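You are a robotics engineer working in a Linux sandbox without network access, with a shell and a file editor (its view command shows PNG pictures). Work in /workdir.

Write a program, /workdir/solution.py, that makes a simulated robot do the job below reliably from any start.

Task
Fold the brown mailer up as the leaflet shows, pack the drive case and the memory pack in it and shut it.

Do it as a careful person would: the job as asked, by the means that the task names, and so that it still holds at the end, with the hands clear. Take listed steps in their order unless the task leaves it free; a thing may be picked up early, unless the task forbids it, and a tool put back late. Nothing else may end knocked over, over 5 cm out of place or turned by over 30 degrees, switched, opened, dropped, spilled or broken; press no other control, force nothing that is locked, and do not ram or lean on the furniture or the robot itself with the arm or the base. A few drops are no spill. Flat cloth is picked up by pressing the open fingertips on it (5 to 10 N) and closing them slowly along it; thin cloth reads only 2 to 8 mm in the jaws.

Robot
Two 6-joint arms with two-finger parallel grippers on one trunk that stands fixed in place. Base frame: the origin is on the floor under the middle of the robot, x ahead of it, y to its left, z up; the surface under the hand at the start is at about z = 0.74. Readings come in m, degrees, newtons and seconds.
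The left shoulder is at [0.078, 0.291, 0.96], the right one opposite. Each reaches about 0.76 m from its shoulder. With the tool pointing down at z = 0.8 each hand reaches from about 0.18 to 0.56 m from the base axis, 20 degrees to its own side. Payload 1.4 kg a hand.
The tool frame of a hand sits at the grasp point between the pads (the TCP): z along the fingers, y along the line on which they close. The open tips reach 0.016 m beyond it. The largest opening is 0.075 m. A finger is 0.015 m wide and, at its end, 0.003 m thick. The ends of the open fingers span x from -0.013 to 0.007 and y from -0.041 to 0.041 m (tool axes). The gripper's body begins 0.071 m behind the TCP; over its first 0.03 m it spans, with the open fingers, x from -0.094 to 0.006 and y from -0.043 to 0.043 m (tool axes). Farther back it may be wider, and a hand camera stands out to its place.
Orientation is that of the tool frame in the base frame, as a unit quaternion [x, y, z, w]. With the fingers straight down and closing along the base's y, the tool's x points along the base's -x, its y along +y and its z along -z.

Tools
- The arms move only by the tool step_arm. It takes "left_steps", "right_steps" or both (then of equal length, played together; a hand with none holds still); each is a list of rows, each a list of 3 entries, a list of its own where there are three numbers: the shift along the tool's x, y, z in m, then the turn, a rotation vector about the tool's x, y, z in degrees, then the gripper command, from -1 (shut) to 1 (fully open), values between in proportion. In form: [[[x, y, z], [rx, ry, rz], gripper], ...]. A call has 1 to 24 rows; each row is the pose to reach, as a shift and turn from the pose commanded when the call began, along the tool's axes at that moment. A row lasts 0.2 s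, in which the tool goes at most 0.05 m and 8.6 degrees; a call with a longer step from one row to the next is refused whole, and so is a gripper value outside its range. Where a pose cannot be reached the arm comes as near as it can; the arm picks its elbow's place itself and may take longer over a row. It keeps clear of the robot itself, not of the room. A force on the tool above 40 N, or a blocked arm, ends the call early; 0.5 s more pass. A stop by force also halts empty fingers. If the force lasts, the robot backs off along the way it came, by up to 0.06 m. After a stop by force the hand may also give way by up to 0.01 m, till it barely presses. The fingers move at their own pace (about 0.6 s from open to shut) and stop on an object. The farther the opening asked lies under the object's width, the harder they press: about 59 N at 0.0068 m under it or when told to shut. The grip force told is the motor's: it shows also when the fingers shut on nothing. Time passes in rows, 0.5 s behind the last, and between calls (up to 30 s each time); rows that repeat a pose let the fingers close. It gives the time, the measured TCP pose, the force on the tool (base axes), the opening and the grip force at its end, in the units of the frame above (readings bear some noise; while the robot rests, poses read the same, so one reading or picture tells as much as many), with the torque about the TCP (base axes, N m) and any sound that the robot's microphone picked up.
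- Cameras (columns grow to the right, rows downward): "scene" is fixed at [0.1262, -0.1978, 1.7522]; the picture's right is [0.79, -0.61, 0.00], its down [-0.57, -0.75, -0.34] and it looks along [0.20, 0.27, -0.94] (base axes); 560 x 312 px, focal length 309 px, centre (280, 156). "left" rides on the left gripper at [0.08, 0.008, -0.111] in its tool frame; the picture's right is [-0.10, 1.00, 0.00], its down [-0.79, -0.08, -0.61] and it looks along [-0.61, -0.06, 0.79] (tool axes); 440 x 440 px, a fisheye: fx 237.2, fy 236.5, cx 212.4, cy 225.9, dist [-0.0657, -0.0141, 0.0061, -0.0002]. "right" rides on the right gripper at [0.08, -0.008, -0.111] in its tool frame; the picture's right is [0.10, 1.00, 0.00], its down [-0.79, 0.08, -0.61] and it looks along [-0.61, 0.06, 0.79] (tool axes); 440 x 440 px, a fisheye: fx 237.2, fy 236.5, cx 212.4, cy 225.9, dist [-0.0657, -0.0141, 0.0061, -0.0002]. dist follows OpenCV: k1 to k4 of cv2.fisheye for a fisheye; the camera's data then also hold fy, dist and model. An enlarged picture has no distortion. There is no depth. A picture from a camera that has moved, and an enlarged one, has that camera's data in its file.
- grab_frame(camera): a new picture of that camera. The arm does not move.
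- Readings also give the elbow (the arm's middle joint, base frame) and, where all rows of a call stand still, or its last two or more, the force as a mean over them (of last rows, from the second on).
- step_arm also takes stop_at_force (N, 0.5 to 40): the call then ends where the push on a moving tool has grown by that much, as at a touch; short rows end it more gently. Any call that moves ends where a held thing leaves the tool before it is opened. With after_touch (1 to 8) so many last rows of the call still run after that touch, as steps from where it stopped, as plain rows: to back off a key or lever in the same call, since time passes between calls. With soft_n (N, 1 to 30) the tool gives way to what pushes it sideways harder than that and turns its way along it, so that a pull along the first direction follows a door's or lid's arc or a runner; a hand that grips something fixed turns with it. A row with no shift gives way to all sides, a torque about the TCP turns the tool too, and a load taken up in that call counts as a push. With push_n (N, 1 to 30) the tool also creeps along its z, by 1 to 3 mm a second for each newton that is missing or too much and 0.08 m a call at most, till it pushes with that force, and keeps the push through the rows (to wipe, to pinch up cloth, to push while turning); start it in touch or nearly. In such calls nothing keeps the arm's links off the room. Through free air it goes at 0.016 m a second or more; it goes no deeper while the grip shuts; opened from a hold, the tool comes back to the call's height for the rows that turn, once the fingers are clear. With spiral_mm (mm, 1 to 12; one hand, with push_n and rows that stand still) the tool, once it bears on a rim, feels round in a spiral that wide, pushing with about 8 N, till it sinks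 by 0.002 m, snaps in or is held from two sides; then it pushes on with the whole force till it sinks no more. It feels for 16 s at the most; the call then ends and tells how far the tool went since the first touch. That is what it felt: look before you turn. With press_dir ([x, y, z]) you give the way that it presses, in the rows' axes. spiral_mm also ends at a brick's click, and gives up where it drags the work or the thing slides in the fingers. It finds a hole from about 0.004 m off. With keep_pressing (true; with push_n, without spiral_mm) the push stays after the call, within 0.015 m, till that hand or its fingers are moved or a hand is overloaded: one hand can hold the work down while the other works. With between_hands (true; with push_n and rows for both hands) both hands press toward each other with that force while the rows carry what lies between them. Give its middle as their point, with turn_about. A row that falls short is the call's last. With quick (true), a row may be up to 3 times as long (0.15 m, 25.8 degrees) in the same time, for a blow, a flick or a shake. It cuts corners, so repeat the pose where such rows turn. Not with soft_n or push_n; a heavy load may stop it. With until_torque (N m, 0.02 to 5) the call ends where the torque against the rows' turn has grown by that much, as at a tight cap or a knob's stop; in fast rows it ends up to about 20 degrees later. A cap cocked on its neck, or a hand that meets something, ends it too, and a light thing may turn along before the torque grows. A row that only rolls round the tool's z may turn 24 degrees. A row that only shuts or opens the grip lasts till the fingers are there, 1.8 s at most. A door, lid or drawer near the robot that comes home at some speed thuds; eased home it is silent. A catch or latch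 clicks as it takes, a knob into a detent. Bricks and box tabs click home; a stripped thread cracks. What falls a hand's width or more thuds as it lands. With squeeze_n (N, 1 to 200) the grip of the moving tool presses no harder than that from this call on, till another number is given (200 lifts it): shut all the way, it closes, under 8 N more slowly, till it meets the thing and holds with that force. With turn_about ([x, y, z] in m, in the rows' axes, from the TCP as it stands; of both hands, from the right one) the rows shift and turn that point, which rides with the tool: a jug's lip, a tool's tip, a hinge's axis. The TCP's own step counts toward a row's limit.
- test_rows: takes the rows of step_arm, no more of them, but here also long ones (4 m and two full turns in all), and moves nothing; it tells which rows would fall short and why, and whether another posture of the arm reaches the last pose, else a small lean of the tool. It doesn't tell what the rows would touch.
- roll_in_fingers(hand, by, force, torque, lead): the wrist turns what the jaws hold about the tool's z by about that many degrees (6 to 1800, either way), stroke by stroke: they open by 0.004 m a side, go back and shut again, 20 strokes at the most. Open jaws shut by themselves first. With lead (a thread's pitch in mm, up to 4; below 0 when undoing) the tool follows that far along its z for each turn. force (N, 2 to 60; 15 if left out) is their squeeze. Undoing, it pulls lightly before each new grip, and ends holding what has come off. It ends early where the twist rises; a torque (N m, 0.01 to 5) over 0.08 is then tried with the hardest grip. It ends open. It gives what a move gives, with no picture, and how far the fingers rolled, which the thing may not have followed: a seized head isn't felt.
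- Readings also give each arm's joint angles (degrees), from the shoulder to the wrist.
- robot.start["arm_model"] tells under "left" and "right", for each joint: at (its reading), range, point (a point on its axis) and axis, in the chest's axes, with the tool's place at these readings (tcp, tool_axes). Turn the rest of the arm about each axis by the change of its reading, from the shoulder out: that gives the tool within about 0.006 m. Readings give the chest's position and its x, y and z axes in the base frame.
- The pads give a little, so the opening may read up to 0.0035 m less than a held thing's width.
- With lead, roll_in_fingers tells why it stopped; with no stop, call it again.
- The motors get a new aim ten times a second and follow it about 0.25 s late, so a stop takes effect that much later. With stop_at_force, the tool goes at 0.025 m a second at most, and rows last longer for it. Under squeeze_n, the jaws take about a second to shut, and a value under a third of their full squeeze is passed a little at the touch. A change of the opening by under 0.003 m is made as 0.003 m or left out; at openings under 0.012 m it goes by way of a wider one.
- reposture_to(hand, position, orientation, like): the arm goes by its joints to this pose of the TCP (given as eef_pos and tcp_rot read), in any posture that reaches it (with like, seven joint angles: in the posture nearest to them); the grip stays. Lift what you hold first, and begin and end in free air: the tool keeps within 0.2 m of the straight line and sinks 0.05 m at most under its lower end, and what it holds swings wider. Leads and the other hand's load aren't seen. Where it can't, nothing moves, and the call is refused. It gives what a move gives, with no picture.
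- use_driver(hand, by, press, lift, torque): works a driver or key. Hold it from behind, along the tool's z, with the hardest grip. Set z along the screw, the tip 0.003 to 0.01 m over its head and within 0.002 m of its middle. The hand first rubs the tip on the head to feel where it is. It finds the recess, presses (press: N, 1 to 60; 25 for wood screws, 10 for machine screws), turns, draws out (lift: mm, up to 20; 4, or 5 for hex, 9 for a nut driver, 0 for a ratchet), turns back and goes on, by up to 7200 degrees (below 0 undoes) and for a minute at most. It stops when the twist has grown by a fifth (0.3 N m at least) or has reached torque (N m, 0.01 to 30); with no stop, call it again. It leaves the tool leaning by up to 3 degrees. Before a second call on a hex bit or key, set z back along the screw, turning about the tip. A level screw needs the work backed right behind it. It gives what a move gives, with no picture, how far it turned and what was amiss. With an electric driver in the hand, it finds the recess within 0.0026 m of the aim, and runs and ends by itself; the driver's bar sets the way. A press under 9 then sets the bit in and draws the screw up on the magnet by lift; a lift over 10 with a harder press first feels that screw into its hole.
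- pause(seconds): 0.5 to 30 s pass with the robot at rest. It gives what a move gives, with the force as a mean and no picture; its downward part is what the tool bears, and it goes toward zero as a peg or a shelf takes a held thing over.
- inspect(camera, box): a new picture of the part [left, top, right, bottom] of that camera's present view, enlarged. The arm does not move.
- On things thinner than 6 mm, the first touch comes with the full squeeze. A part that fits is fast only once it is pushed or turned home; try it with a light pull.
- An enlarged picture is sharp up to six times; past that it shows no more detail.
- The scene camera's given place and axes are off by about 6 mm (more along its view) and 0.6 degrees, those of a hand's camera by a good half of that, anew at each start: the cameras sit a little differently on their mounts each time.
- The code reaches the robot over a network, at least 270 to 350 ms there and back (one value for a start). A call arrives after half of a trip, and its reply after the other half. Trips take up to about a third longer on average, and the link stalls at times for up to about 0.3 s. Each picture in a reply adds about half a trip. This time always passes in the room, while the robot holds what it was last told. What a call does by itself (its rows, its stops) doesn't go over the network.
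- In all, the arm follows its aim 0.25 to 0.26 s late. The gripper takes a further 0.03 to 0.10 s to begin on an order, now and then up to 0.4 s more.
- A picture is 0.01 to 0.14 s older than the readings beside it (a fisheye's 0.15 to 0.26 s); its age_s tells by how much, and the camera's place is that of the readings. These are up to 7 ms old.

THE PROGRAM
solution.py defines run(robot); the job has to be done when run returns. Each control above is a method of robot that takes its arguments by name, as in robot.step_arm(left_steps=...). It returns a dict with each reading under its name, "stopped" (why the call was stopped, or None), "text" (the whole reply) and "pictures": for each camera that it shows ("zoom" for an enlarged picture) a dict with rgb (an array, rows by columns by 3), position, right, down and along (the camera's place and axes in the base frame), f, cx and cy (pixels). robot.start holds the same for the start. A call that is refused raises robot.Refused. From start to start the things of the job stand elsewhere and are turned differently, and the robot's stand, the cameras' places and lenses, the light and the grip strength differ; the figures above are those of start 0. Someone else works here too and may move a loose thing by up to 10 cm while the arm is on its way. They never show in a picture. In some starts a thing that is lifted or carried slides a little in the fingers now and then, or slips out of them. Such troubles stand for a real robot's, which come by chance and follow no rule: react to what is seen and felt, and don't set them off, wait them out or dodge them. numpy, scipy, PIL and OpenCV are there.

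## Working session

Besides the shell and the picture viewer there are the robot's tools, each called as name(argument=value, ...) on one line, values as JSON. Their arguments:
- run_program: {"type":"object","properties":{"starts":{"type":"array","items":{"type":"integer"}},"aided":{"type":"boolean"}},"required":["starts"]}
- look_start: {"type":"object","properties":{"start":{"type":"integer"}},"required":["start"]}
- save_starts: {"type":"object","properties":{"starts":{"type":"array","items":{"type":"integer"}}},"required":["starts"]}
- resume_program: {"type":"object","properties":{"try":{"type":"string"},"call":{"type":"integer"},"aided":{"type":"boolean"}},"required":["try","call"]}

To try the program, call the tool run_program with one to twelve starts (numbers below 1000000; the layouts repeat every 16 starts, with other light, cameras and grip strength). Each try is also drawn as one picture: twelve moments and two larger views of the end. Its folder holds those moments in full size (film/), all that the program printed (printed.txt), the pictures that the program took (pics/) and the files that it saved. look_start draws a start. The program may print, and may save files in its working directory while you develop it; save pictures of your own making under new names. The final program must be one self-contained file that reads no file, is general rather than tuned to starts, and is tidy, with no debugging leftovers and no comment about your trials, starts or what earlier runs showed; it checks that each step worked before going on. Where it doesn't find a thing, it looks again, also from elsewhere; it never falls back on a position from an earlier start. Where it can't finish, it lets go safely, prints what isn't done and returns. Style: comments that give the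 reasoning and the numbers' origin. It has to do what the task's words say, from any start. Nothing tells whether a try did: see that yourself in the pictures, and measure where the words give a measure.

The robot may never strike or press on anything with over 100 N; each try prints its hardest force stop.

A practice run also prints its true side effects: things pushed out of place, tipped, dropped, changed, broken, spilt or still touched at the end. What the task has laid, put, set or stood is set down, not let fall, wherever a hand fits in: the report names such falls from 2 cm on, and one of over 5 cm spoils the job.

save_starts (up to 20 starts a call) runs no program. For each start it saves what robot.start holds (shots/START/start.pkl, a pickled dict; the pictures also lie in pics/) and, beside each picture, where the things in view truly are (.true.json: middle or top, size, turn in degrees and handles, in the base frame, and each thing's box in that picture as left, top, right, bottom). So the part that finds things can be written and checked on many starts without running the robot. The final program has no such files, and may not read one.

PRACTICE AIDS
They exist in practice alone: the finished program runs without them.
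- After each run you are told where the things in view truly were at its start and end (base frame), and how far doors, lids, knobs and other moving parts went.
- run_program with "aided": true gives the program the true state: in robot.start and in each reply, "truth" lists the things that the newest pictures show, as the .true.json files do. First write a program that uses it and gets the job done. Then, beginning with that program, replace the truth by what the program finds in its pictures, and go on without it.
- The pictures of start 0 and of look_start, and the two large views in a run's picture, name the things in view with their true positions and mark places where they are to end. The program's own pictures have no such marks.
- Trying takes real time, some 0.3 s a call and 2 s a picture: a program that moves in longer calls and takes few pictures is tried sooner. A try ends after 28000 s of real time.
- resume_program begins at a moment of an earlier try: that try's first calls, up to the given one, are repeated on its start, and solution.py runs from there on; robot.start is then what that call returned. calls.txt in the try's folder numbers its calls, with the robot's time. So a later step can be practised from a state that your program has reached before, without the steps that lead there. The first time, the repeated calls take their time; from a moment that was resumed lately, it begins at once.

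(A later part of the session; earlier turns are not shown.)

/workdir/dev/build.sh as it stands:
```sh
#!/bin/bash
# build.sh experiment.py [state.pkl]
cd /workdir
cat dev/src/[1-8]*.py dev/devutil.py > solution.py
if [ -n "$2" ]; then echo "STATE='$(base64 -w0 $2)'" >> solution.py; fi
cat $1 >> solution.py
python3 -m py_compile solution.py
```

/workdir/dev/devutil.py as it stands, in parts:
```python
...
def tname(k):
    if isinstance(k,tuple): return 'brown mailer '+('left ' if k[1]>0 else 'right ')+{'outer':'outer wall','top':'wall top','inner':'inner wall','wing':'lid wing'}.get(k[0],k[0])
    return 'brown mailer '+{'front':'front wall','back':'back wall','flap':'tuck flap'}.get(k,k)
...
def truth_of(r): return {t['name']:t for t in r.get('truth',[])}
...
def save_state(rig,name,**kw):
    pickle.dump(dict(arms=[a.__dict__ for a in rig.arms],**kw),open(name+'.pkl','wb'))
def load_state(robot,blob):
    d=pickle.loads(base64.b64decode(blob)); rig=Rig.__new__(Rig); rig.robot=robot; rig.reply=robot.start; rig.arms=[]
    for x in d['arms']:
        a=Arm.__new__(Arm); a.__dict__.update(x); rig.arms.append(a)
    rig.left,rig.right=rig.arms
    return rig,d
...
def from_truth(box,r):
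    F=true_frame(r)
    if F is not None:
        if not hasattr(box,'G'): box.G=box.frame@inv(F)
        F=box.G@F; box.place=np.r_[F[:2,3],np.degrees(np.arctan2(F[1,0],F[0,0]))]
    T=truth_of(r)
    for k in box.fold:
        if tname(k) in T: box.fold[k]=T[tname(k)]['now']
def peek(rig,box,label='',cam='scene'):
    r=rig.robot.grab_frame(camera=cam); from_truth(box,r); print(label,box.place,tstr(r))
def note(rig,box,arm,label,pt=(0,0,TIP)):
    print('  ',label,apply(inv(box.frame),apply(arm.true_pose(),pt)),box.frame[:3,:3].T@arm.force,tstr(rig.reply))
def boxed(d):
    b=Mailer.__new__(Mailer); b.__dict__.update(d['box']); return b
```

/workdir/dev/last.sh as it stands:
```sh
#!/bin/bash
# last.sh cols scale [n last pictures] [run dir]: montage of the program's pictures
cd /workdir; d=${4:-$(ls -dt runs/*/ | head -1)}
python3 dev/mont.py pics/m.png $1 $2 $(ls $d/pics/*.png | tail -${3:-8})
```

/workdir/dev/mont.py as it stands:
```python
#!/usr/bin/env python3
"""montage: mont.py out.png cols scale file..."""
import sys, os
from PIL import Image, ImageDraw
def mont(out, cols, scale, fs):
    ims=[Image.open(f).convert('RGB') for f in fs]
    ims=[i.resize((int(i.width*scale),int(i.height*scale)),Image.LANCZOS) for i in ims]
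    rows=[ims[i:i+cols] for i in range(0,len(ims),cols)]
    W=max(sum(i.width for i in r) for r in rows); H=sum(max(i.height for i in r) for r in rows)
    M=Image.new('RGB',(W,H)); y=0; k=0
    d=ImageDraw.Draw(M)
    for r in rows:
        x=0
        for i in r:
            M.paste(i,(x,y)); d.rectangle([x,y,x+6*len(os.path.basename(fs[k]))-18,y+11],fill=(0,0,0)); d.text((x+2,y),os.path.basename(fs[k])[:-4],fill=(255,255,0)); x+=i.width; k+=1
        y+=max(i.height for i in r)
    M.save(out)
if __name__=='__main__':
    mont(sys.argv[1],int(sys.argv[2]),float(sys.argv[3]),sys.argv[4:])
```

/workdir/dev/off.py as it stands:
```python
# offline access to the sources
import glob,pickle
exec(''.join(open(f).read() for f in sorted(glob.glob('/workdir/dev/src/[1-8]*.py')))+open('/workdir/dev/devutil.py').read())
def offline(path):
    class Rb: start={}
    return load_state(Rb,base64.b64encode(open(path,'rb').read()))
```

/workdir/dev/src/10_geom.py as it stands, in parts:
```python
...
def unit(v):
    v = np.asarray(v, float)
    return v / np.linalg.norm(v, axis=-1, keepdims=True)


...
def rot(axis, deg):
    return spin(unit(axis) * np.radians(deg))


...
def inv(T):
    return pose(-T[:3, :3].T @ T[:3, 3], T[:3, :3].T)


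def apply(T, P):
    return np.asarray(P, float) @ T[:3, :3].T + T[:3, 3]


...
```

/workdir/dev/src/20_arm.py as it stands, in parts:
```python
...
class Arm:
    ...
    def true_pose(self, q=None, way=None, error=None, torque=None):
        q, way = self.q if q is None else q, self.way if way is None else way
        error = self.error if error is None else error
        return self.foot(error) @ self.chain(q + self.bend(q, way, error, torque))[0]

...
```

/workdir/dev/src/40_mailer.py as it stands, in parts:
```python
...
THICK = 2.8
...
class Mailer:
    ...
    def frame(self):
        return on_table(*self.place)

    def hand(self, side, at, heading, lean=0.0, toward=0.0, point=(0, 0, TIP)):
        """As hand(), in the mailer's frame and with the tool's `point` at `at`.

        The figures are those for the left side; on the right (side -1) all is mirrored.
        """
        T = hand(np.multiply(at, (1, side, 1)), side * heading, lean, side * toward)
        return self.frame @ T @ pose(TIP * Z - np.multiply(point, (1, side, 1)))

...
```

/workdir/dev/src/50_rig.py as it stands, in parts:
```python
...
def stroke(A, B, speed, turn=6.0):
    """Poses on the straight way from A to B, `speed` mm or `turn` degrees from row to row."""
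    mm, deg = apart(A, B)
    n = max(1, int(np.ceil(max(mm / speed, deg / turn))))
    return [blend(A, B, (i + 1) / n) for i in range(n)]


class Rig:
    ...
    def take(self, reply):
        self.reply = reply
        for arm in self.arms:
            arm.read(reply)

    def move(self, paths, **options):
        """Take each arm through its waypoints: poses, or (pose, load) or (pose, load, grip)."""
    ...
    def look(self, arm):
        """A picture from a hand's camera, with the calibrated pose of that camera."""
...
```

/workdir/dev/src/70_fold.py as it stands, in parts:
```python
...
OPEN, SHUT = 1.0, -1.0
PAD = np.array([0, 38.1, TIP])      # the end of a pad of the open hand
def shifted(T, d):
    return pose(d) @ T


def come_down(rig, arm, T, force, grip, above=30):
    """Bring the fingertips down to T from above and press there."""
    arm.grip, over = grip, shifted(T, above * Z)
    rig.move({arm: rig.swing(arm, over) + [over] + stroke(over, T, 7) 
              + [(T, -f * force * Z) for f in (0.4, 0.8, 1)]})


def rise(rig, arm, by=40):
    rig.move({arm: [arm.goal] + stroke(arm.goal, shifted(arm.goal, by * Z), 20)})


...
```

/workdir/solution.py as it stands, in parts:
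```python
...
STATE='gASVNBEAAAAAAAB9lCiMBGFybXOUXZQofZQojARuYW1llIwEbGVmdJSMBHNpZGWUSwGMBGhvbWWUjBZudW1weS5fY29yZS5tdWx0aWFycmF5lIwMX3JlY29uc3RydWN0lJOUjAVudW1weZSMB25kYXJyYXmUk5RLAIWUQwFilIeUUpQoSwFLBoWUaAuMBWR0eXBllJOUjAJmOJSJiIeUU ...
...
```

```bash
cd /workdir && cat runs/019_start3/calls.txt | tail -12 | cut -c1-150; dev/last.sh 3 1.2 3; cat dev/e6.py
```

```text
30 64.7 s step_arm
31 65.1 s grab_frame
32 71.0 s step_arm
33 75.5 s step_arm
34 77.8 s step_arm
35 79.5 s step_arm
36 79.9 s grab_frame
37 81.8 s step_arm
38 83.5 s step_arm
39 85.2 s step_arm
40 85.6 s grab_frame
41 86.1 s grab_frame
def run(robot):
    rig,d=load_state(robot,STATE); L,R=rig.arms; place=d['place']; M=on_table(*place); yaw=place[2]
    def H(p,heading,lean=0,toward=0,pt=(0,0,TIP)):
        T=hand(p,heading,lean,toward); return M@T@pose(np.array([0,0,TIP])-pt)
    def rel(a,pt=(0,0,TIP)): return apply(inv(M),apply(a.true_pose(),pt))
    L.grip=1;R.grip=-1
    TL=H((75,10,THICK),-90,30,-90,(6,0,TIP))
    rig.move({L:rig.swing(L,pose(40*Z)@TL)})
    rig.move({L:stroke(L.goal,TL,8)+[(TL,-12*Z)]*2})
    print('hold',rel(L),L.force)
    for name,grip,heading,lean,pt,F in (
        ('y10',-1,0,10,(0,2.5,TIP),4),('pad6',1,0,6,(0,-38,TIP),4),('y30one',1,0,30,(0,-38,TIP),4),('y50one',1,0,50,(0,-38,TIP),5),('slant45',-1,90,45,(-5,0,TIP),4)):
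        R.grip=grip
        T=H((78,-152,0),heading,lean,90,pt)
        if R.angles_for(T,R.aim)[1]>1: print(name,'unreachable'); continue
        rig.move({R:rig.swing(R,pose(30*Z)@T)})
        v=rig.look(R); place,n=place_flat([v],place); M=on_table(*place); u=M[:3,1]
        T=H((78,-149,0),heading,lean,90,pt)
        rig.move({R:stroke(R.goal,T,8)+[(T,-1.5*Z)]*2})
        print(name,pt,'down',place,n,rel(R,pt),tstr(rig.seen))
        T=H((78,-140,0),heading,lean,90,pt)
        rig.move({R:[(t,-1.5*Z) for t in stroke(R.goal,T,2)]+[(T,-1.5*Z+u*f) for f in np.linspace(1,F,4)]}); print('  push',rel(R,pt),R.force,tstr(rig.reply))
        for a in (1,4,10):
            r=50; c,s=np.cos(a*DEG),np.sin(a*DEG)
            T=H((78,-90-r*c,r*s),heading,lean,90,pt)
            rig.move({R:[(t,F*(u*c-Z*s)) for t in stroke(R.goal,T,1)]}); print('  ',a,rel(R,pt),R.force,tstr(rig.reply))
        rig.look(R)
        rig.move({R:stroke(R.goal,pose(-30*u+10*Z)@R.goal,10)}); print('  off',tstr(rig.reply))
        rig.move({R:stroke(R.goal,pose(30*Z)@R.goal,20)})
    save_state(rig,'s',place=place)
```

View /workdir/pics/m.png

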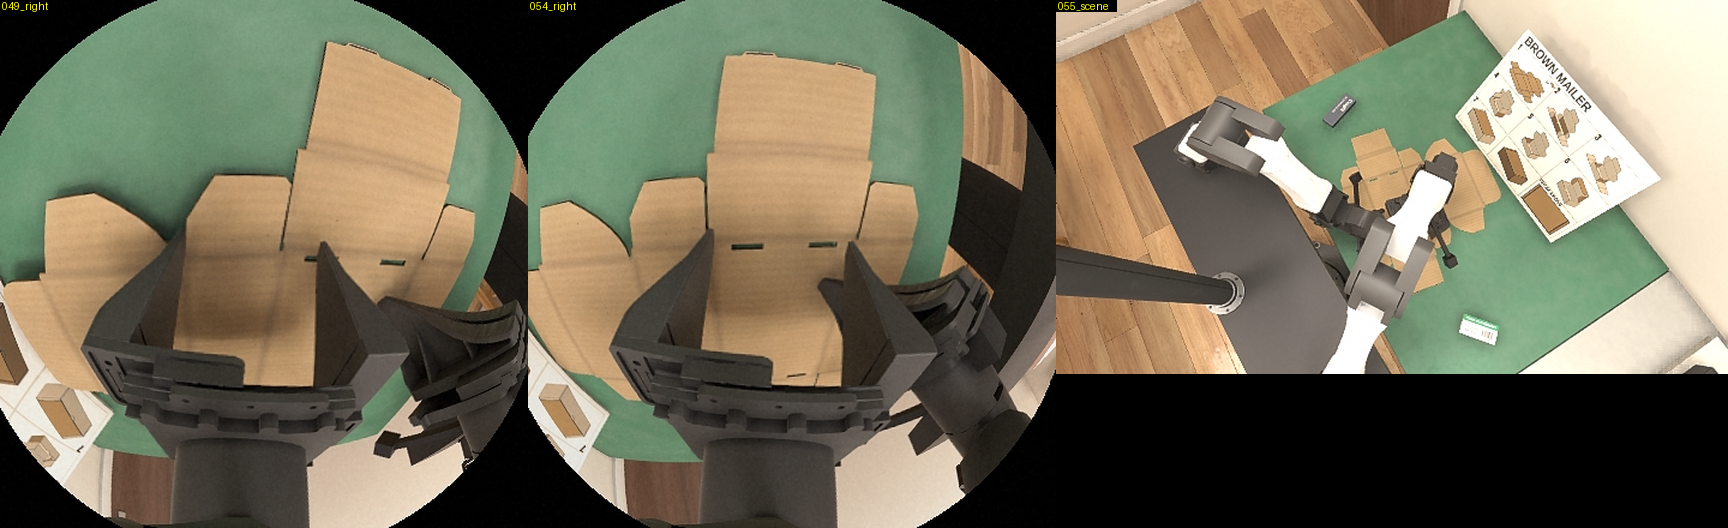

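```bash
cd /workdir && cat > dev/e10.py <<'EOF'
def run(robot):
    rig,d=load_state(robot,STATE); L,R=rig.arms; box=boxed(d)
    come_down(rig,L,box.hand(1,(-30,-55,THICK),-94,36,-37),24,SHUT); note(rig,box,L,'hold')
    P=PAD*(1,-1,1)
    def ang(): return truth_of(rig.reply)['brown mailer back wall']['now']
    for name,F,down,lean,aa in (('creep',6,2.5,5,(3,6,9)),('fast',6,2.5,5,(4,10,20,30,40,50)),('deep',8,6,2,(4,10,20,30,40,50)),('hard',11,4,8,(4,8,14,20,30,40,50))):
        from_truth(box,rig.reply); M=box.frame; out=M[:3,0]
        T=box.hand(-1,(112.3,103,0),-90,lean,180,PAD)
        come_down(rig,R,shifted(T,6*out),2.5,OPEN)
        rig.move({R:[(t,-2.5*Z) for t in stroke(R.goal,T,3)]+[(T,-down*Z-f*out) for f in np.linspace(1,F,5)]}); note(rig,box,R,name+' at',P)
        path=[]
        for a in aa:
            Rr=rot(-M[:3,1],a); sp=58*out
            path.append((shifted(T,Rr@sp-sp),Rr@(1.5*Z-F*out)))
        rig.move({R:path}); note(rig,box,R,a,P)
        if name=='creep':
            print(ang())
            for i in range(6):
                rig.take(robot.pause(seconds=.5)); print('   ',rig.reply['t'],ang(),apply(inv(box.frame),apply(R.true_pose(),P)),R.force)
        elif ang()>25: break
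        rig.move({R:[R.goal]*2+stroke(R.goal,shifted(R.goal,6*out),3)}); rise(rig,R)
    rig.look(R)
    peek(rig,box)
    save_state(rig,'s',box=box.__dict__)
EOF
dev/build.sh dev/e10.py runs/016_start3/s0.pkl
```

```text
(no output)
```

resume_program(try="016_start3", call=31, aided=true)

```text
start 3: the program ran to its end; ended at 127 s after 29 calls; force stops 1, the hardest at 40 N; side effects: mailer is still touched; picture: runs/020_start3/film.png
truly, at the start (base frame, m): brown mailer middle [0.383, -0.011, 0.741], turned -83.0 degrees; drive case middle [0.408, 0.301, 0.748], turned -161.0 degrees; brown mailer inside top [0.387, -0.011, 0.743], turned -83.0 degrees; memory pack middle [0.384, -0.375, 0.748], turned -52.0 degrees; brown mailer right inner wall middle [0.408, -0.201, 0.741], turned to 0.0 degrees (shut 90.0, open 0.0); brown mailer right wall top middle [0.404, -0.168, 0.741], turned to 0.0 degrees (shut 90.0, open 0.0); brown mailer right front ear middle [0.316, -0.135, 0.741], turned to -0.0 degrees (shut 90.0, open 0.0); brown mailer right outer wall middle [0.4, -0.134, 0.741], turned to -0.0 degrees (shut 90.0, open 0.0); brown mailer left front ear middle [0.286, 0.091, 0.741], turned to -0.0 degrees (shut 90.0, open 0.0); brown mailer right back ear middle [0.481, -0.113, 0.741], turned to 0.0 degrees (shut 90.0, open 0.0); brown mailer left outer wall middle [0.367, 0.112, 0.741], turned to -0.0 degrees (shut 90.0, open 0.0); brown mailer left wall top middle [0.363, 0.145, 0.741], turned to 0.0 degrees (shut 90.0, open 0.0); brown mailer left inner wall middle [0.358, 0.178, 0.741], turned to 0.0 degrees (shut 90.0, open 0.0); brown mailer front wall middle [0.3, -0.022, 0.741], turned to 0.0 degrees (shut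 90.0, open 0.0); brown mailer back wall middle [0.467, 0.0, 0.741], turned to -0.0 degrees (shut 90.0, open 0.0); brown mailer left back ear middle [0.451, 0.112, 0.741], turned to 0.0 degrees (shut 90.0, open 0.0)
truly, at the end (base frame, m): brown mailer middle [0.382, -0.014, 0.741], turned -105.0 degrees; drive case middle [0.408, 0.301, 0.748], turned -161.0 degrees; brown mailer inside top [0.386, -0.015, 0.743], turned -105.0 degrees; memory pack middle [0.384, -0.375, 0.748], turned -52.0 degrees; brown mailer front wall middle [0.301, 0.007, 0.742], turned to 0.2 degrees (shut 90.0, open 0.0); brown mailer right back ear middle [0.433, -0.146, 0.742], turned to 0.8 degrees (shut 90.0, open 0.0); brown mailer right front ear middle [0.273, -0.103, 0.742], turned to 0.1 degrees (shut 90.0, open 0.0); brown mailer right outer wall middle [0.35, -0.134, 0.742], turned to 0.2 degrees (shut 90.0, open 0.0); brown mailer right wall top middle [0.341, -0.167, 0.742], turned to -0.0 degrees (shut 90.0, open 0.0); brown mailer right lid wing middle [0.517, -0.159, 0.742], turned to 0.5 degrees (shut 90.0, open 0.0); brown mailer back wall middle [0.464, -0.036, 0.742], turned to 0.1 degrees (shut 90.0, open 0.0); brown mailer right inner wall middle [0.333, -0.199, 0.742], turned to 0.0 degrees (shut 90.0, open 0.0); brown mailer lid middle [0.544, -0.058, 0.742], turned to -0.1 degrees (shut 90.0, open 0.0); brown mailer left front ear middle [0.332, 0.117, 0.742], turned to 0.0 degrees (shut 90.0, open 0.0); brown mailer left outer wall middle [0.415, 0.105, 0.742], turned to 0.2 degrees (shut 90.0, open 0.0); brown mailer left back ear middle [0.492, 0.074, 0.742], turned to -0.0 degrees (shut 90.0, open 0.0)
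truly, parts that move: brown mailer right inner wall turns from 90 (shut) to 0 (open) degrees: 0 at the start, 0 to 0 on the way, 0 at the end; brown mailer right wall top turns from 90 (shut) to 0 (open) degrees: 0 at the start, 0 to 0 on the way, -0 at the end; brown mailer right front ear turns from 90 (shut) to 0 (open) degrees: -0 at the start, -0 to 0.1 on the way, 0.1 at the end; brown mailer right outer wall turns from 90 (shut) to 0 (open) degrees: -0 at the start, -0 to 0.2 on the way, 0.2 at the end; brown mailer left front ear turns from 90 (shut) to 0 (open) degrees: -0 at the start, -0 to -0 on the way, 0 at the end; brown mailer right back ear turns from 90 (shut) to 0 (open) degrees: 0 at the start, 0 to 2.5 on the way, 0.8 at the end; brown mailer left outer wall turns from 90 (shut) to 0 (open) degrees: -0 at the start, -0 to 0.2 on the way, 0.2 at the end; brown mailer left wall top turns from 90 (shut) to 0 (open) degrees: 0 at the start, 0 to 0 on the way, -0 at the end
   hold [-41.6 -50.6  -9. ] [-2.  -1.6 23.2] [385 -14 741 y-14 t0] 
   creep at [ 109.7 -102.1   -2.5] [4.6 0.8 2.5] [385 -14 741 y-14 t0] 
   9 [ 109.7 -102.1    4.8] [ 6.6  0.6 -2.6] [385 -14 741 y-14 t0] back=6 beR=2
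5.7
    80.9 5.7 [ 109.7 -102.2    4.7] [ 6.4 -0.7 -2.6]
    82.2 5.7 [ 109.5 -102.3    4.6] [ 7.5  0.3 -3.2]
    83.7 5.7 [ 109.5 -102.3    4.6] [ 7.8 -0.4 -2.2]
    85.1 5.7 [ 109.5 -102.3    4.6] [ 6.9 -0.1 -2.1]
    86.5 5.7 [ 109.5 -102.3    4.6] [ 7.2 -1.1 -2.3]
    87.9 5.7 [ 109.4 -102.3    4.5] [ 6.7 -1.5 -1.6]
   fast at [ 109.4 -104.    -2.2] [6.9 1.2 1. ] [385 -14 741 y-14 t0] beR=1
   50 [  52.8 -114.9   27.9] [ 2.4  1.3 -0.9] [385 -14 741 y-14 t0] 
   deep at [ 108.4 -102.4   -2.9] [9.5 0.4 5.8] [385 -14 741 y-14 t0] 
   50 [  45.1 -119.2   23.2] [ 1.   1.9 -0.3] [385 -14 741 y-14 t0] 
   hard at [ 107.5 -101.9   -2.5] [11.6  1.7  4.6] [385 -14 741 y-14 t0] 
stopped: stopped in row 7 (left hand): the force on the tool passed its limit at 40 N (the readings are from after the stop); the commanded pose is now the measured one
   50 [  92.2 -104.8   12.4] [-1.3 -0.  -0.4] [382 -14 741 y-15 t0] 
 [372.4 -12.7 -14.9] [382 -14 741 y-15 t0]
```

```bash
cd /workdir && cat runs/011_start3/printed.txt | cut -c1-140; echo; cat runs/012_start3/printed.txt | cut -c1-140; echo; cat runs/013_start3/printed.txt | cut -c1-140 | head -60
```

```text
hold [72.3 28.9  1.7] [ 0.3  0.4 14.4]
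y10 (0, 2.5, 16.0) down [373.2  -8.7   7.7] 168 [  75.9 -147.8   -1.2] [383 -11 741 y7 t0] 
  push [  75.6 -137.4   -0.7] [-2.7 -4.5  2.1] [383 -11 741 y7 t0] 
   5 [  75.7 -137.1    4.4] [-1.1 -3.5 -1.5] [383 -11 741 y7 t0] beR=5
   10 [  75.8 -137.1    5.6] [-0.1 -3.5 -1.2] [383 -11 741 y7 t0] beR=7
   15 [  74.5 -116.6   16.7] [ 0.8  0.2 -0.6] [383 -11 741 y7 t0] 
   20 [  75.5 -116.    19.3] [ 0.5 -0.2 -1.2] [383 -11 741 y7 t0] 
   30 [  76.9 -111.4   26.8] [-0.6 -0.1 -2. ] [383 -11 741 y7 t0] 
   40 [  77.6 -106.4   34.9] [-1.2 -0.9 -1.7] [383 -11 741 y7 t0] 
fold 60 [  76.7 -104.3   26. ] [-0.9  0.2 -1.5] [383 -11 741 y7 t0] 
   back 45 [  77.  -110.7   19.2] [1.  1.  0.4] [383 -11 741 y7 t0] 
   back 30 [  77.1 -114.5   14.7] [-1.1 -0.4  1.5] [383 -11 741 y7 t0] 
fold 90 [ 76.3 -89.7  31.9] [-2.9 -1.4  0.4] [383 -11 741 y7 t0] 
   back 75 [ 75.4 -98.9  26.6] [ 3.2  0.8 -0.6] [383 -11 741 y7 t0] 
   back 60 [  76.9 -105.    25.2] [ 2.9  0.7 -0.5] [383 -11 741 y7 t0] 
   back 45 [  75.3 -111.6   17.7] [1.  0.7 0.2] [383 -11 741 y7 t0] 
   back 30 [  77.4 -115.4   14.6] [ 0.1 -0.5  1.1] [383 -11 741 y7 t0] 
fold 110 [ 77.4 -81.   32.3] [-3.4 -0.9 -0.2] [383 -11 741 y7 t0] 
   back 95 [ 75.  -88.4  27.5] [ 1.8  1.3 -0.3] [383 -11 741 y7 t0] 
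   back 80 [ 74.8 -95.6  26.6] [1.1 0.4 0.6] [383 -11 741 y7 t0] 
   back 65 [  75.5 -102.8   24.2] [ 5.3  1.5 -0.9] [383 -11 741 y7 t0] 
   back 50 [  75.  -110.3   18.7] [2.4 1.2 0.5] [383 -11 741 y7 t0] 
   back 35 [  73.6 -115.1   12.7] [1.2 1.4 0.2] [383 -11 741 y7 t0] 
fold 130 [ 78.2 -71.5  28.4] [-2.4 -1.4  0.3] [383 -11 741 y7 t0] 
   back 115 [ 74.  -79.8  24.9] [2.9 1.2 0. ] [383 -11 741 y7 t0] 
   back 100 [ 73.2 -86.2  27. ] [-0.8 -0.5 -1. ] [383 -11 741 y7 t0] 
   back 85 [ 75.8 -93.5  27.2] [1.3 0.7 0.5] [383 -11 741 y7 t0] 
   back 70 [  75.7 -101.4   25.9] [ 3.   0.4 -0.4] [383 -11 741 y7 t0] 
   back 55 [  75.4 -107.8   21.2] [2.3 0.4 0.2] [383 -11 741 y7 t0] 
fold 150 [ 76.6 -63.5  21.6] [-2.2 -1.3  0.4] [383 -11 741 y7 t0] 
   back 135 [ 74.2 -70.7  20.8] [ 4.   2.8 -0.9] [383 -11 741 y7 t0] 
   back 120 [ 76.4 -76.9  25.6] [ 3.   1.6 -0.1] [383 -11 741 y7 t0] 
   back 105 [ 75.3 -84.5  28. ] [ 2.7  1.5 -0.3] [383 -11 741 y7 t0] 
   back 90 [ 75.5 -92.2  27.7] [ 4.8  1.1 -0.7] [383 -11 741 y7 t0] 
   back 75 [ 75.2 -99.2  26.2] [ 3.4  2.3 -0.4] [383 -11 741 y7 t0] 
fold 170 [ 80.4 -57.9  14.9] [-0.3 -1.   0.2] [383 -11 741 y7 t0] 
   back 155 [ 75.4 -62.5  14.5] [ 1.5  1.  -0.3] [383 -11 741 y7 t0] 
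   back 140 [ 74.7 -68.   18.4] [ 2.1  0.6 -0.5] [383 -11 741 y7 t0] 
   back 125 [ 74.6 -74.1  24.4] [-0.1  0.  -0.5] [383 -11 741 y7 t0] 
   back 110 [ 75.3 -80.2  27.1] [ 3.6  2.2 -1.3] [383 -11 741 y7 t0] 
   back 95 [ 77.2 -89.3  28.7] [2.4 1.5 0.1] [383 -11 741 y7 t0] 
  off [383 -11 741 y7 t0] 
  wait [383 -11 741 y7 t0] 
  wait [383 -11 741 y7 t0] 
  wait [383 -11 741 y7 t0] 

hold [71.8 29.7  0.6] [ 1.7  1.1 17.8]
pad6 push [  75.5 -136.9   -1.6] [-4.8 -9.6  1.5] [383 -11 741 y7 t0] 
   40 [  75.4 -130.2   24.3] [ 0.6 -6.7  3.1] [383 -11 741 y8 t0] beR=31
  off [383 -11 741 y8 t0] beR=11
  wait 11.1
  wait 11.1

[  77.2 -161.8   -0.3] 11.1
[  80.1 -132.9   -0.5] [ 3.  -3.1  0.7] 12.0
fold 45 36.3 [ 1.3 -2.9 -0.8] -> 18.8 [-1.3 -3.1  0.7]
fold 60 50.7 [-0.2 -1.8  0.7] -> 25.0 [-2.9 -3.2  1.7]
fold 75 61.5 [-1.2 -1.1 -1. ] -> 35.3 [ 0.  -0.2  0.8]
fold 90 76.6 [ 2.4 -1.2 -1.7] -> 42.5 [ 1.  -0.1  0.5]
fold 105 92.6 [-1.7 -2.1 -0.2] -> 53.7 [-0.8 -0.5  0.2]
fold 120 109.1 [-1.2 -1.9  0.8] -> 62.9 [2.2 0.2 0. ]
fold 135 122.5 [-1.8 -0.7  1.2] -> 71.2 [-0.6  0.1  0.3]
fold 150 138.7 [-1.  -1.3  1.3] -> 89.3 [ 3.2  0.3 -1. ]
fold 165 152.2 [-3.  -0.5  1.3] -> 101.3 [ 1.7  0.7 -1.2]
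fold 180 167.2 [-1.7 -1.3  1. ] -> 119.1 [ 3.6  0.3 -1. ]
  wait 119.0
  wait 119.0
```

```bash
cd /workdir && cat > dev/e10.py <<'EOF'
def run(robot):
    rig,d=load_state(robot,STATE); L,R=rig.arms; box=boxed(d)
    come_down(rig,L,box.hand(1,(-25,-55,THICK),-94,36,-37),24,SHUT); note(rig,box,L,'hold')
    P=PAD*(1,-1,1)
    def ang(k='back'): return truth_of(rig.reply)[tname(k)]['now']
    for name,F,lean,roll in (('F3',3,5,0),('F9',9,5,0),('roll',7,3,1.3)):
        from_truth(box,rig.reply); M=box.frame; out=M[:3,0]
        T=box.hand(-1,(112.3,103,0),-90,lean,180,PAD)
        come_down(rig,R,shifted(T,6*out),2.5,OPEN)
        rig.move({R:[(t,-2.5*Z) for t in stroke(R.goal,T,3)]+[(T,-2.5*Z-f*out) for f in np.linspace(1,F,5)]}); note(rig,box,R,name+' at',P)
        for a in (1,3,5,7,9,11,13,15,18,21,25,30):
            Rr=rot(-M[:3,1],a); sp=58*out
            rig.move({R:[(shifted(box.hand(-1,(112.3,103,0),-90,lean-roll*a,180,PAD),Rr@sp-sp),Rr@(1.5*Z-F*out))]*3})
            p=apply(inv(box.frame),apply(R.true_pose(),P)); 
            print('  ',a,p,box.frame[:3,:3].T@R.force,ang(),ang(('back ear',-1)),'lean',round(np.degrees(np.arcsin(-R.true_pose()[:3,2]@out)),1),R.opening,L.force)
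            if a>4 and ang()<1: break
        if ang()>15: break
        rig.move({R:[R.goal]*2+stroke(R.goal,shifted(R.goal,6*out),3)}); rise(rig,R)
    rig.look(R)
    peek(rig,box)
    save_state(rig,'s',box=box.__dict__)
EOF
dev/build.sh dev/e10.py runs/016_start3/s0.pkl
```

```text
(no output)
```

resume_program(try="016_start3", call=31, aided=true)

```text
start 3: the program ran to its end; ended at 134 s after 37 calls; force stops 0; side effects: mailer is still touched; picture: runs/021_start3/film.png
truly, at the start (base frame, m): brown mailer middle [0.383, -0.011, 0.741], turned -83.0 degrees; drive case middle [0.408, 0.301, 0.748], turned -161.0 degrees; brown mailer inside top [0.387, -0.011, 0.743], turned -83.0 degrees; memory pack middle [0.384, -0.375, 0.748], turned -52.0 degrees; brown mailer right inner wall middle [0.408, -0.201, 0.741], turned to 0.0 degrees (shut 90.0, open 0.0); brown mailer right wall top middle [0.404, -0.168, 0.741], turned to 0.0 degrees (shut 90.0, open 0.0); brown mailer right front ear middle [0.316, -0.135, 0.741], turned to -0.0 degrees (shut 90.0, open 0.0); brown mailer right outer wall middle [0.4, -0.134, 0.741], turned to -0.0 degrees (shut 90.0, open 0.0); brown mailer left front ear middle [0.286, 0.091, 0.741], turned to -0.0 degrees (shut 90.0, open 0.0); brown mailer right back ear middle [0.481, -0.113, 0.741], turned to 0.0 degrees (shut 90.0, open 0.0); brown mailer left outer wall middle [0.367, 0.112, 0.741], turned to -0.0 degrees (shut 90.0, open 0.0); brown mailer left wall top middle [0.363, 0.145, 0.741], turned to 0.0 degrees (shut 90.0, open 0.0); brown mailer left inner wall middle [0.358, 0.178, 0.741], turned to 0.0 degrees (shut 90.0, open 0.0); brown mailer front wall middle [0.3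, -0.022, 0.741], turned to 0.0 degrees (shut 90.0, open 0.0); brown mailer back wall middle [0.467, 0.0, 0.741], turned to -0.0 degrees (shut 90.0, open 0.0); brown mailer left back ear middle [0.451, 0.112, 0.741], turned to 0.0 degrees (shut 90.0, open 0.0)
truly, at the end (base frame, m): brown mailer middle [0.385, -0.014, 0.741], turned -104.0 degrees; drive case middle [0.408, 0.301, 0.748], turned -161.0 degrees; brown mailer inside top [0.389, -0.015, 0.743], turned -104.0 degrees; memory pack middle [0.384, -0.375, 0.748], turned -52.0 degrees; brown mailer right back ear middle [0.438, -0.144, 0.742], turned to 0.0 degrees (shut 90.0, open 0.0); brown mailer front wall middle [0.303, 0.006, 0.742], turned to 0.1 degrees (shut 90.0, open 0.0); brown mailer right front ear middle [0.277, -0.104, 0.742], turned to 0.0 degrees (shut 90.0, open 0.0); brown mailer right outer wall middle [0.355, -0.134, 0.742], turned to 0.0 degrees (shut 90.0, open 0.0); brown mailer right lid wing middle [0.522, -0.156, 0.742], turned to 0.7 degrees (shut 90.0, open 0.0); brown mailer right wall top middle [0.347, -0.167, 0.742], turned to -0.0 degrees (shut 90.0, open 0.0); brown mailer back wall middle [0.467, -0.035, 0.741], turned to -0.0 degrees (shut 90.0, open 0.0); brown mailer right inner wall middle [0.339, -0.2, 0.742], turned to 0.0 degrees (shut 90.0, open 0.0); brown mailer lid middle [0.547, -0.054, 0.742], turned to 0.6 degrees (shut 90.0, open 0.0); brown mailer left front ear middle [0.331, 0.116, 0.742], turned to 0.0 degrees (shut 90.0, open 0.0); brown mailer left outer wall middle [0.415, 0.106, 0.742], turned to 0.0 degrees (shut 90.0, open 0.0); brown mailer left back ear middle [0.493, 0.076, 0.742], turned to 0.0 degrees (shut 90.0, open 0.0)
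truly, parts that move: brown mailer right inner wall turns from 90 (shut) to 0 (open) degrees: 0 at the start, 0 to 0 on the way, 0 at the end; brown mailer right wall top turns from 90 (shut) to 0 (open) degrees: 0 at the start, 0 to 0 on the way, -0 at the end; brown mailer right front ear turns from 90 (shut) to 0 (open) degrees: -0 at the start, -0 to -0 on the way, 0 at the end; brown mailer right outer wall turns from 90 (shut) to 0 (open) degrees: -0 at the start, -0 to 0.1 on the way, 0 at the end; brown mailer left front ear turns from 90 (shut) to 0 (open) degrees: -0 at the start, -0 to -0 on the way, 0 at the end; brown mailer right back ear turns from 90 (shut) to 0 (open) degrees: 0 at the start, 0 to 7.4 on the way, 0 at the end; brown mailer left outer wall turns from 90 (shut) to 0 (open) degrees: -0 at the start, -0 to -0 on the way, 0 at the end; brown mailer left wall top turns from 90 (shut) to 0 (open) degrees: 0 at the start, 0 to 0 on the way, -0 at the end
   hold [-36.8 -50.2  -9.2] [-2.3 -0.9 24.3] [385 -14 741 y-14 t0] 
   F3 at [ 111.  -101.9   -2.2] [1.6 0.6 0.5] [385 -14 741 y-14 t0] 
   1 [ 111.1 -102.1   -1.4] [ 4.3  2.  -1.2] 0.0 0.1 lean 4.9 74.89999999999999 [-1.7  0.1 25.5]
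   3 [ 111.  -102.2    0.3] [ 3.4  1.1 -1.7] 1.5 0.4 lean 4.9 74.89999999999999 [-1.9  0.3 25.8]
   5 [ 111.  -102.2    0.7] [ 2.8 -0.7 -2.1] 2.0 0.6 lean 4.9 74.89999999999999 [-3.  -0.6 25.5]
   7 [ 110.9 -101.8    2.4] [ 3.6  0.7 -2.1] 3.3 1.1 lean 4.9 74.89999999999999 [-2.1 -0.1 25.6]
   9 [ 110.9 -102.2    3.4] [ 3.5  0.4 -2.2] 4.1 1.5 lean 4.9 74.89999999999999 [-2.1  0.  26.6]
   11 [  92.8 -109.8    7.3] [ 0.1 -0.9 -1.1] 0.0 1.3 lean 8.7 74.89999999999999 [-0.9 -0.9 24.6]
   F9 at [ 108.6 -102.6   -2.3] [7.7 0.4 1.8] [385 -14 741 y-14 t0] beR=1
   1 [ 108.7 -102.7   -1.2] [ 8.7  1.1 -2.6] 0.5 1.4 lean 5.6 74.89999999999999 [-3.3  0.4 26.8]
   3 [ 108.6 -102.8    2.6] [ 7.3 -0.7 -1.8] 4.2 1.9 lean 5.9 74.89999999999999 [-3.6  0.5 26.7]
   5 [ 108.6 -102.8    2.6] [ 8.  -0.5 -1.4] 4.2 1.9 lean 5.9 74.89999999999999 [-3.3  0.2 26.5]
   7 [ 108.6 -102.7    3.3] [ 9.8  0.3 -2.2] 4.6 2.0 lean 5.9 74.89999999999999 [-2.7  0.7 28.1]
   9 [ 108.6 -102.6    3.4] [ 8.7  0.6 -2.3] 4.8 2.0 lean 5.9 74.89999999999999 [-2.5 -0.4 27.1]
   11 [ 108.2 -102.8    4.8] [ 9.3  0.7 -1.9] 6.1 3.1 lean 5.9 74.89999999999999 [-3.6 -0.4 26.4]
   13 [ 108.  -103.     6.6] [ 9.4  0.8 -2.6] 7.8 4.2 lean 5.8 74.89999999999999 [-2.5  0.4 27.1]
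   15 [ 107.6 -103.     7.2] [10.4  0.1 -1.5] 8.4 4.2 lean 5.6 74.89999999999999 [-2.7  0.  26.4]
   18 [ 107.4 -103.2    8.3] [10.9  0.6 -1.7] 9.4 4.5 lean 5.6 74.89999999999999 [-1.9  0.6 26.9]
   21 [ 107.  -103.     9.3] [10.5  1.3 -1.7] 10.1 5.6 lean 5.6 74.89999999999999 [-3.   0.2 27.1]
   25 [ 106.5 -103.1   11.4] [10.2 -0.1 -3.3] 12.0 6.9 lean 5.5 74.89999999999999 [-3.2  1.1 26.9]
   30 [ 106.1 -103.2   12.1] [11.2  0.3 -3.4] 12.5 7.4 lean 5.4 74.89999999999999 [-3.3  0.5 25.9]
   roll at [ 108.9 -102.6   -2.5] [6.4 1.8 1. ] [385 -14 741 y-14 t0] 
   1 [ 109.6 -102.7   -1.2] [ 8.2  1.2 -1. ] 0.9 0.2 lean 2.5 74.89999999999999 [-3.5  1.1 27. ]
   3 [ 109.4 -102.6    1.6] [ 8.7  0.4 -0.7] 3.6 0.7 lean 0.2 74.89999999999999 [-2.3  0.6 25.7]
   5 [ 109.  -102.9    4.8] [8.4 1.  0.4] 6.5 3.6 lean -2.3 74.89999999999999 [-3.1 -0.2 25.8]
   7 [  79.9 -108.5    1.9] [ 1.3  0.2 -0.1] 0.0 0.8 lean 0.0 74.89999999999999 [-1.6 -1.4 23.8]
 [374.6 -12.6 -13.8] [385 -14 741 y-14 t0]
```

```bash
cd /workdir && cat dev/edges.py; python3 dev/edges.py
```

```text
exec(open('/workdir/dev/off.py').read())
import json
ims=[]
for s in range(16):
    st=pickle.load(open(f'/workdir/shots/{s}/start.pkl','rb')); v=View(st['pictures']['scene'])
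    xs=np.arange(950,50,-3.); ys=np.arange(600,-600,-3.)
    P=np.stack(np.broadcast_arrays(xs[:,None],ys[None,:],TABLE),-1).reshape(-1,3)
    uv=v.project(P).reshape(len(xs),len(ys),2).astype(np.float32)
    im=cv2.remap(v.rgb,uv[...,0]-.5,uv[...,1]-.5,cv2.INTER_LINEAR)
    for x in (200,300,400): cv2.line(im,(0,int((950-x)/3)),(400,int((950-x)/3)),(255,255,0),1)
    cv2.line(im,(200,0),(200,300),(255,255,0),1)
    cv2.putText(im,str(s),(5,20),0,.7,(255,0,0),2); ims.append(im)
cv2.imwrite('/workdir/pics/m.png',np.vstack([np.hstack(ims[i:i+4]) for i in range(0,16,4)])[...,::-1])
```

View /workdir/pics/m.png

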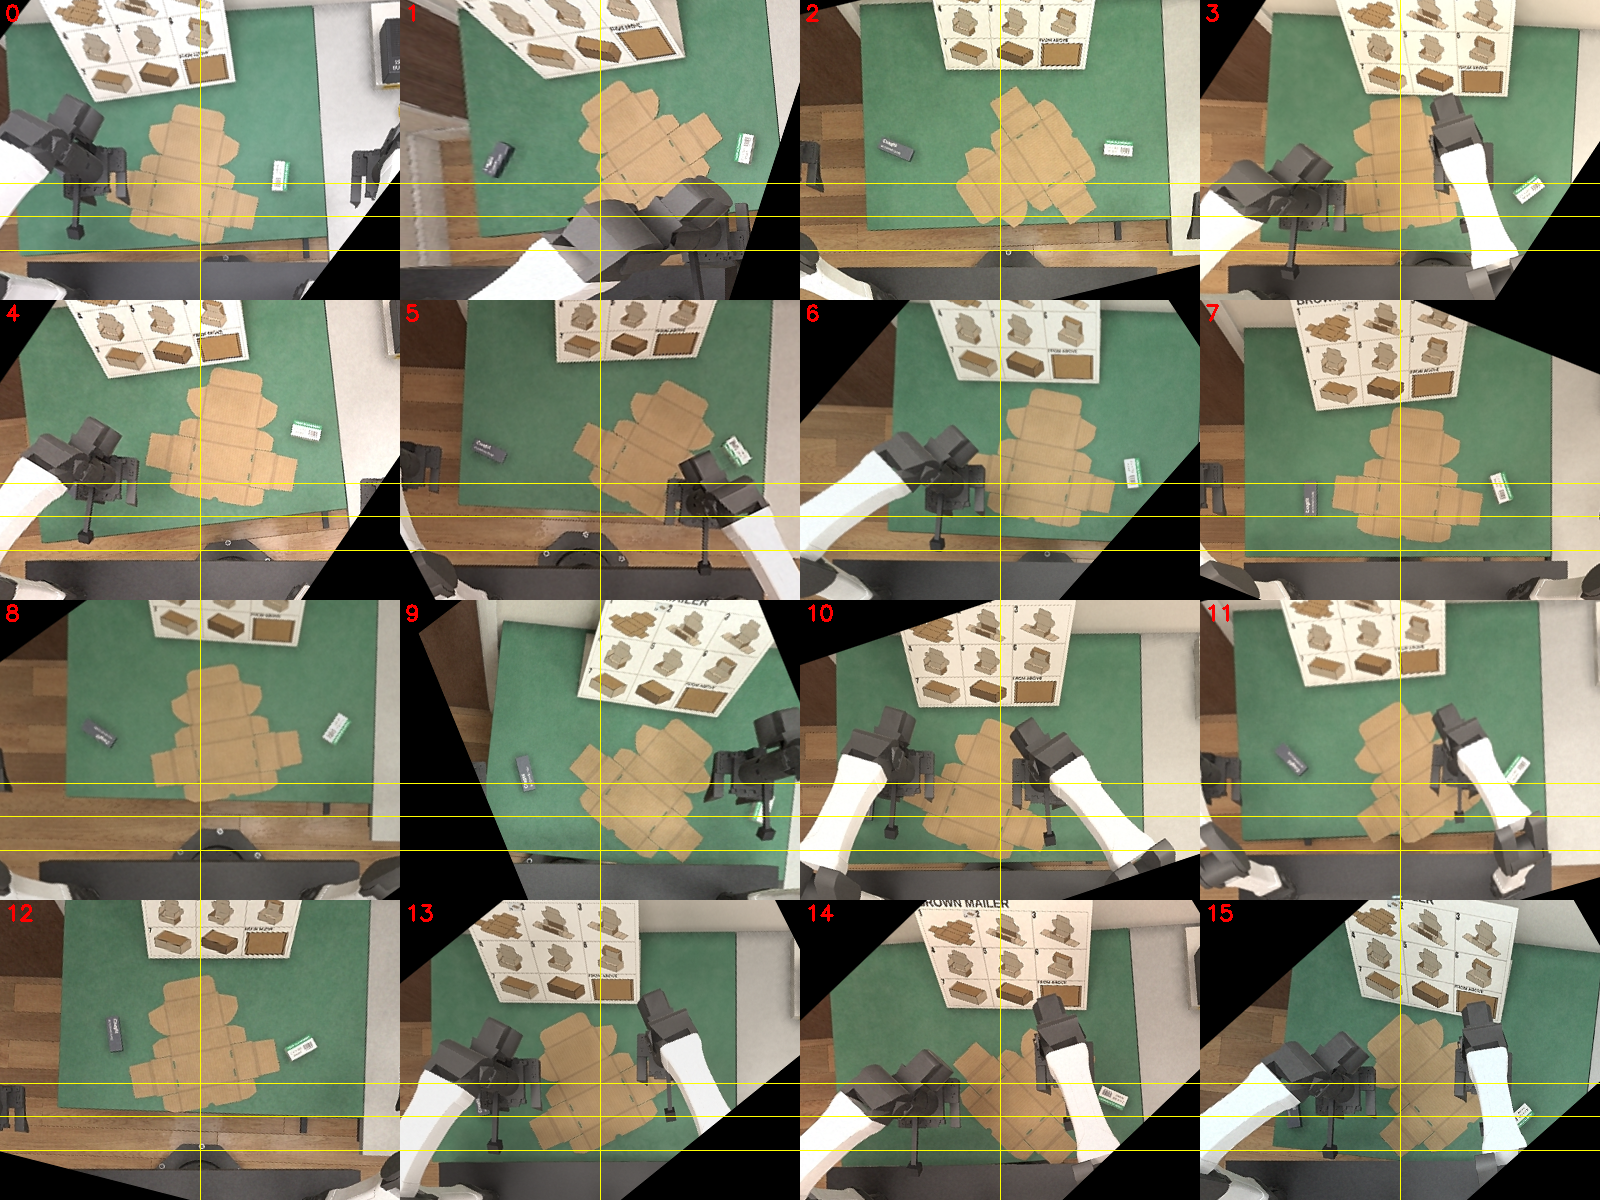

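```bash
cd /workdir
cat > dev/e11.py <<'EOF'
def run(robot):
    rig,d=load_state(robot,STATE); L,R=rig.arms; box=boxed(d)
    come_down(rig,L,box.hand(1,(-25,-45,THICK),-94,36,-37),18,SHUT); note(rig,box,L,'hold')
    P=PAD*(1,-1,1); F=5.5
    from_truth(box,rig.reply); M=box.frame; out=M[:3,:3]@unit((.94,-.335,0))
    T=box.hand(-1,(208.3,94.5,0),-70.4,5,199.6,PAD)
    come_down(rig,R,shifted(T,7*out),2.5,OPEN); note(rig,box,R,'down',P)
    rig.look(R)
    rig.move({R:[(t,-2.5*Z) for t in stroke(R.goal,T,3)]+[(T,-2.5*Z-f*out) for f in np.linspace(1,F,5)]}); note(rig,box,R,'at',P)
    sp=154.3*M[:3,0]
    for aa in ((1,3,5,7),(9,11,13),(15,17,19),(21,23,25),(28,31,34),(37,40,43),(46,50,54),(58,62)):
        path=[]
        for a in aa:
            Rr=rot(-M[:3,1],a)
            path.append((shifted(T,Rr@sp-sp),Rr@(min(a/18,1)*1.7*Z-F*out)))
        rig.move({R:path}); note(rig,box,R,a,P)
    rig.look(R)
    rig.move({R:[R.goal]*2+stroke(R.goal,shifted(R.goal,20*Rr@out-30*M[:3,1]),10)})
    peek(rig,box)
    save_state(rig,'s',box=box.__dict__)
EOF
dev/build.sh dev/e11.py runs/016_start3/s0.pkl
```

```text
(no output)
```

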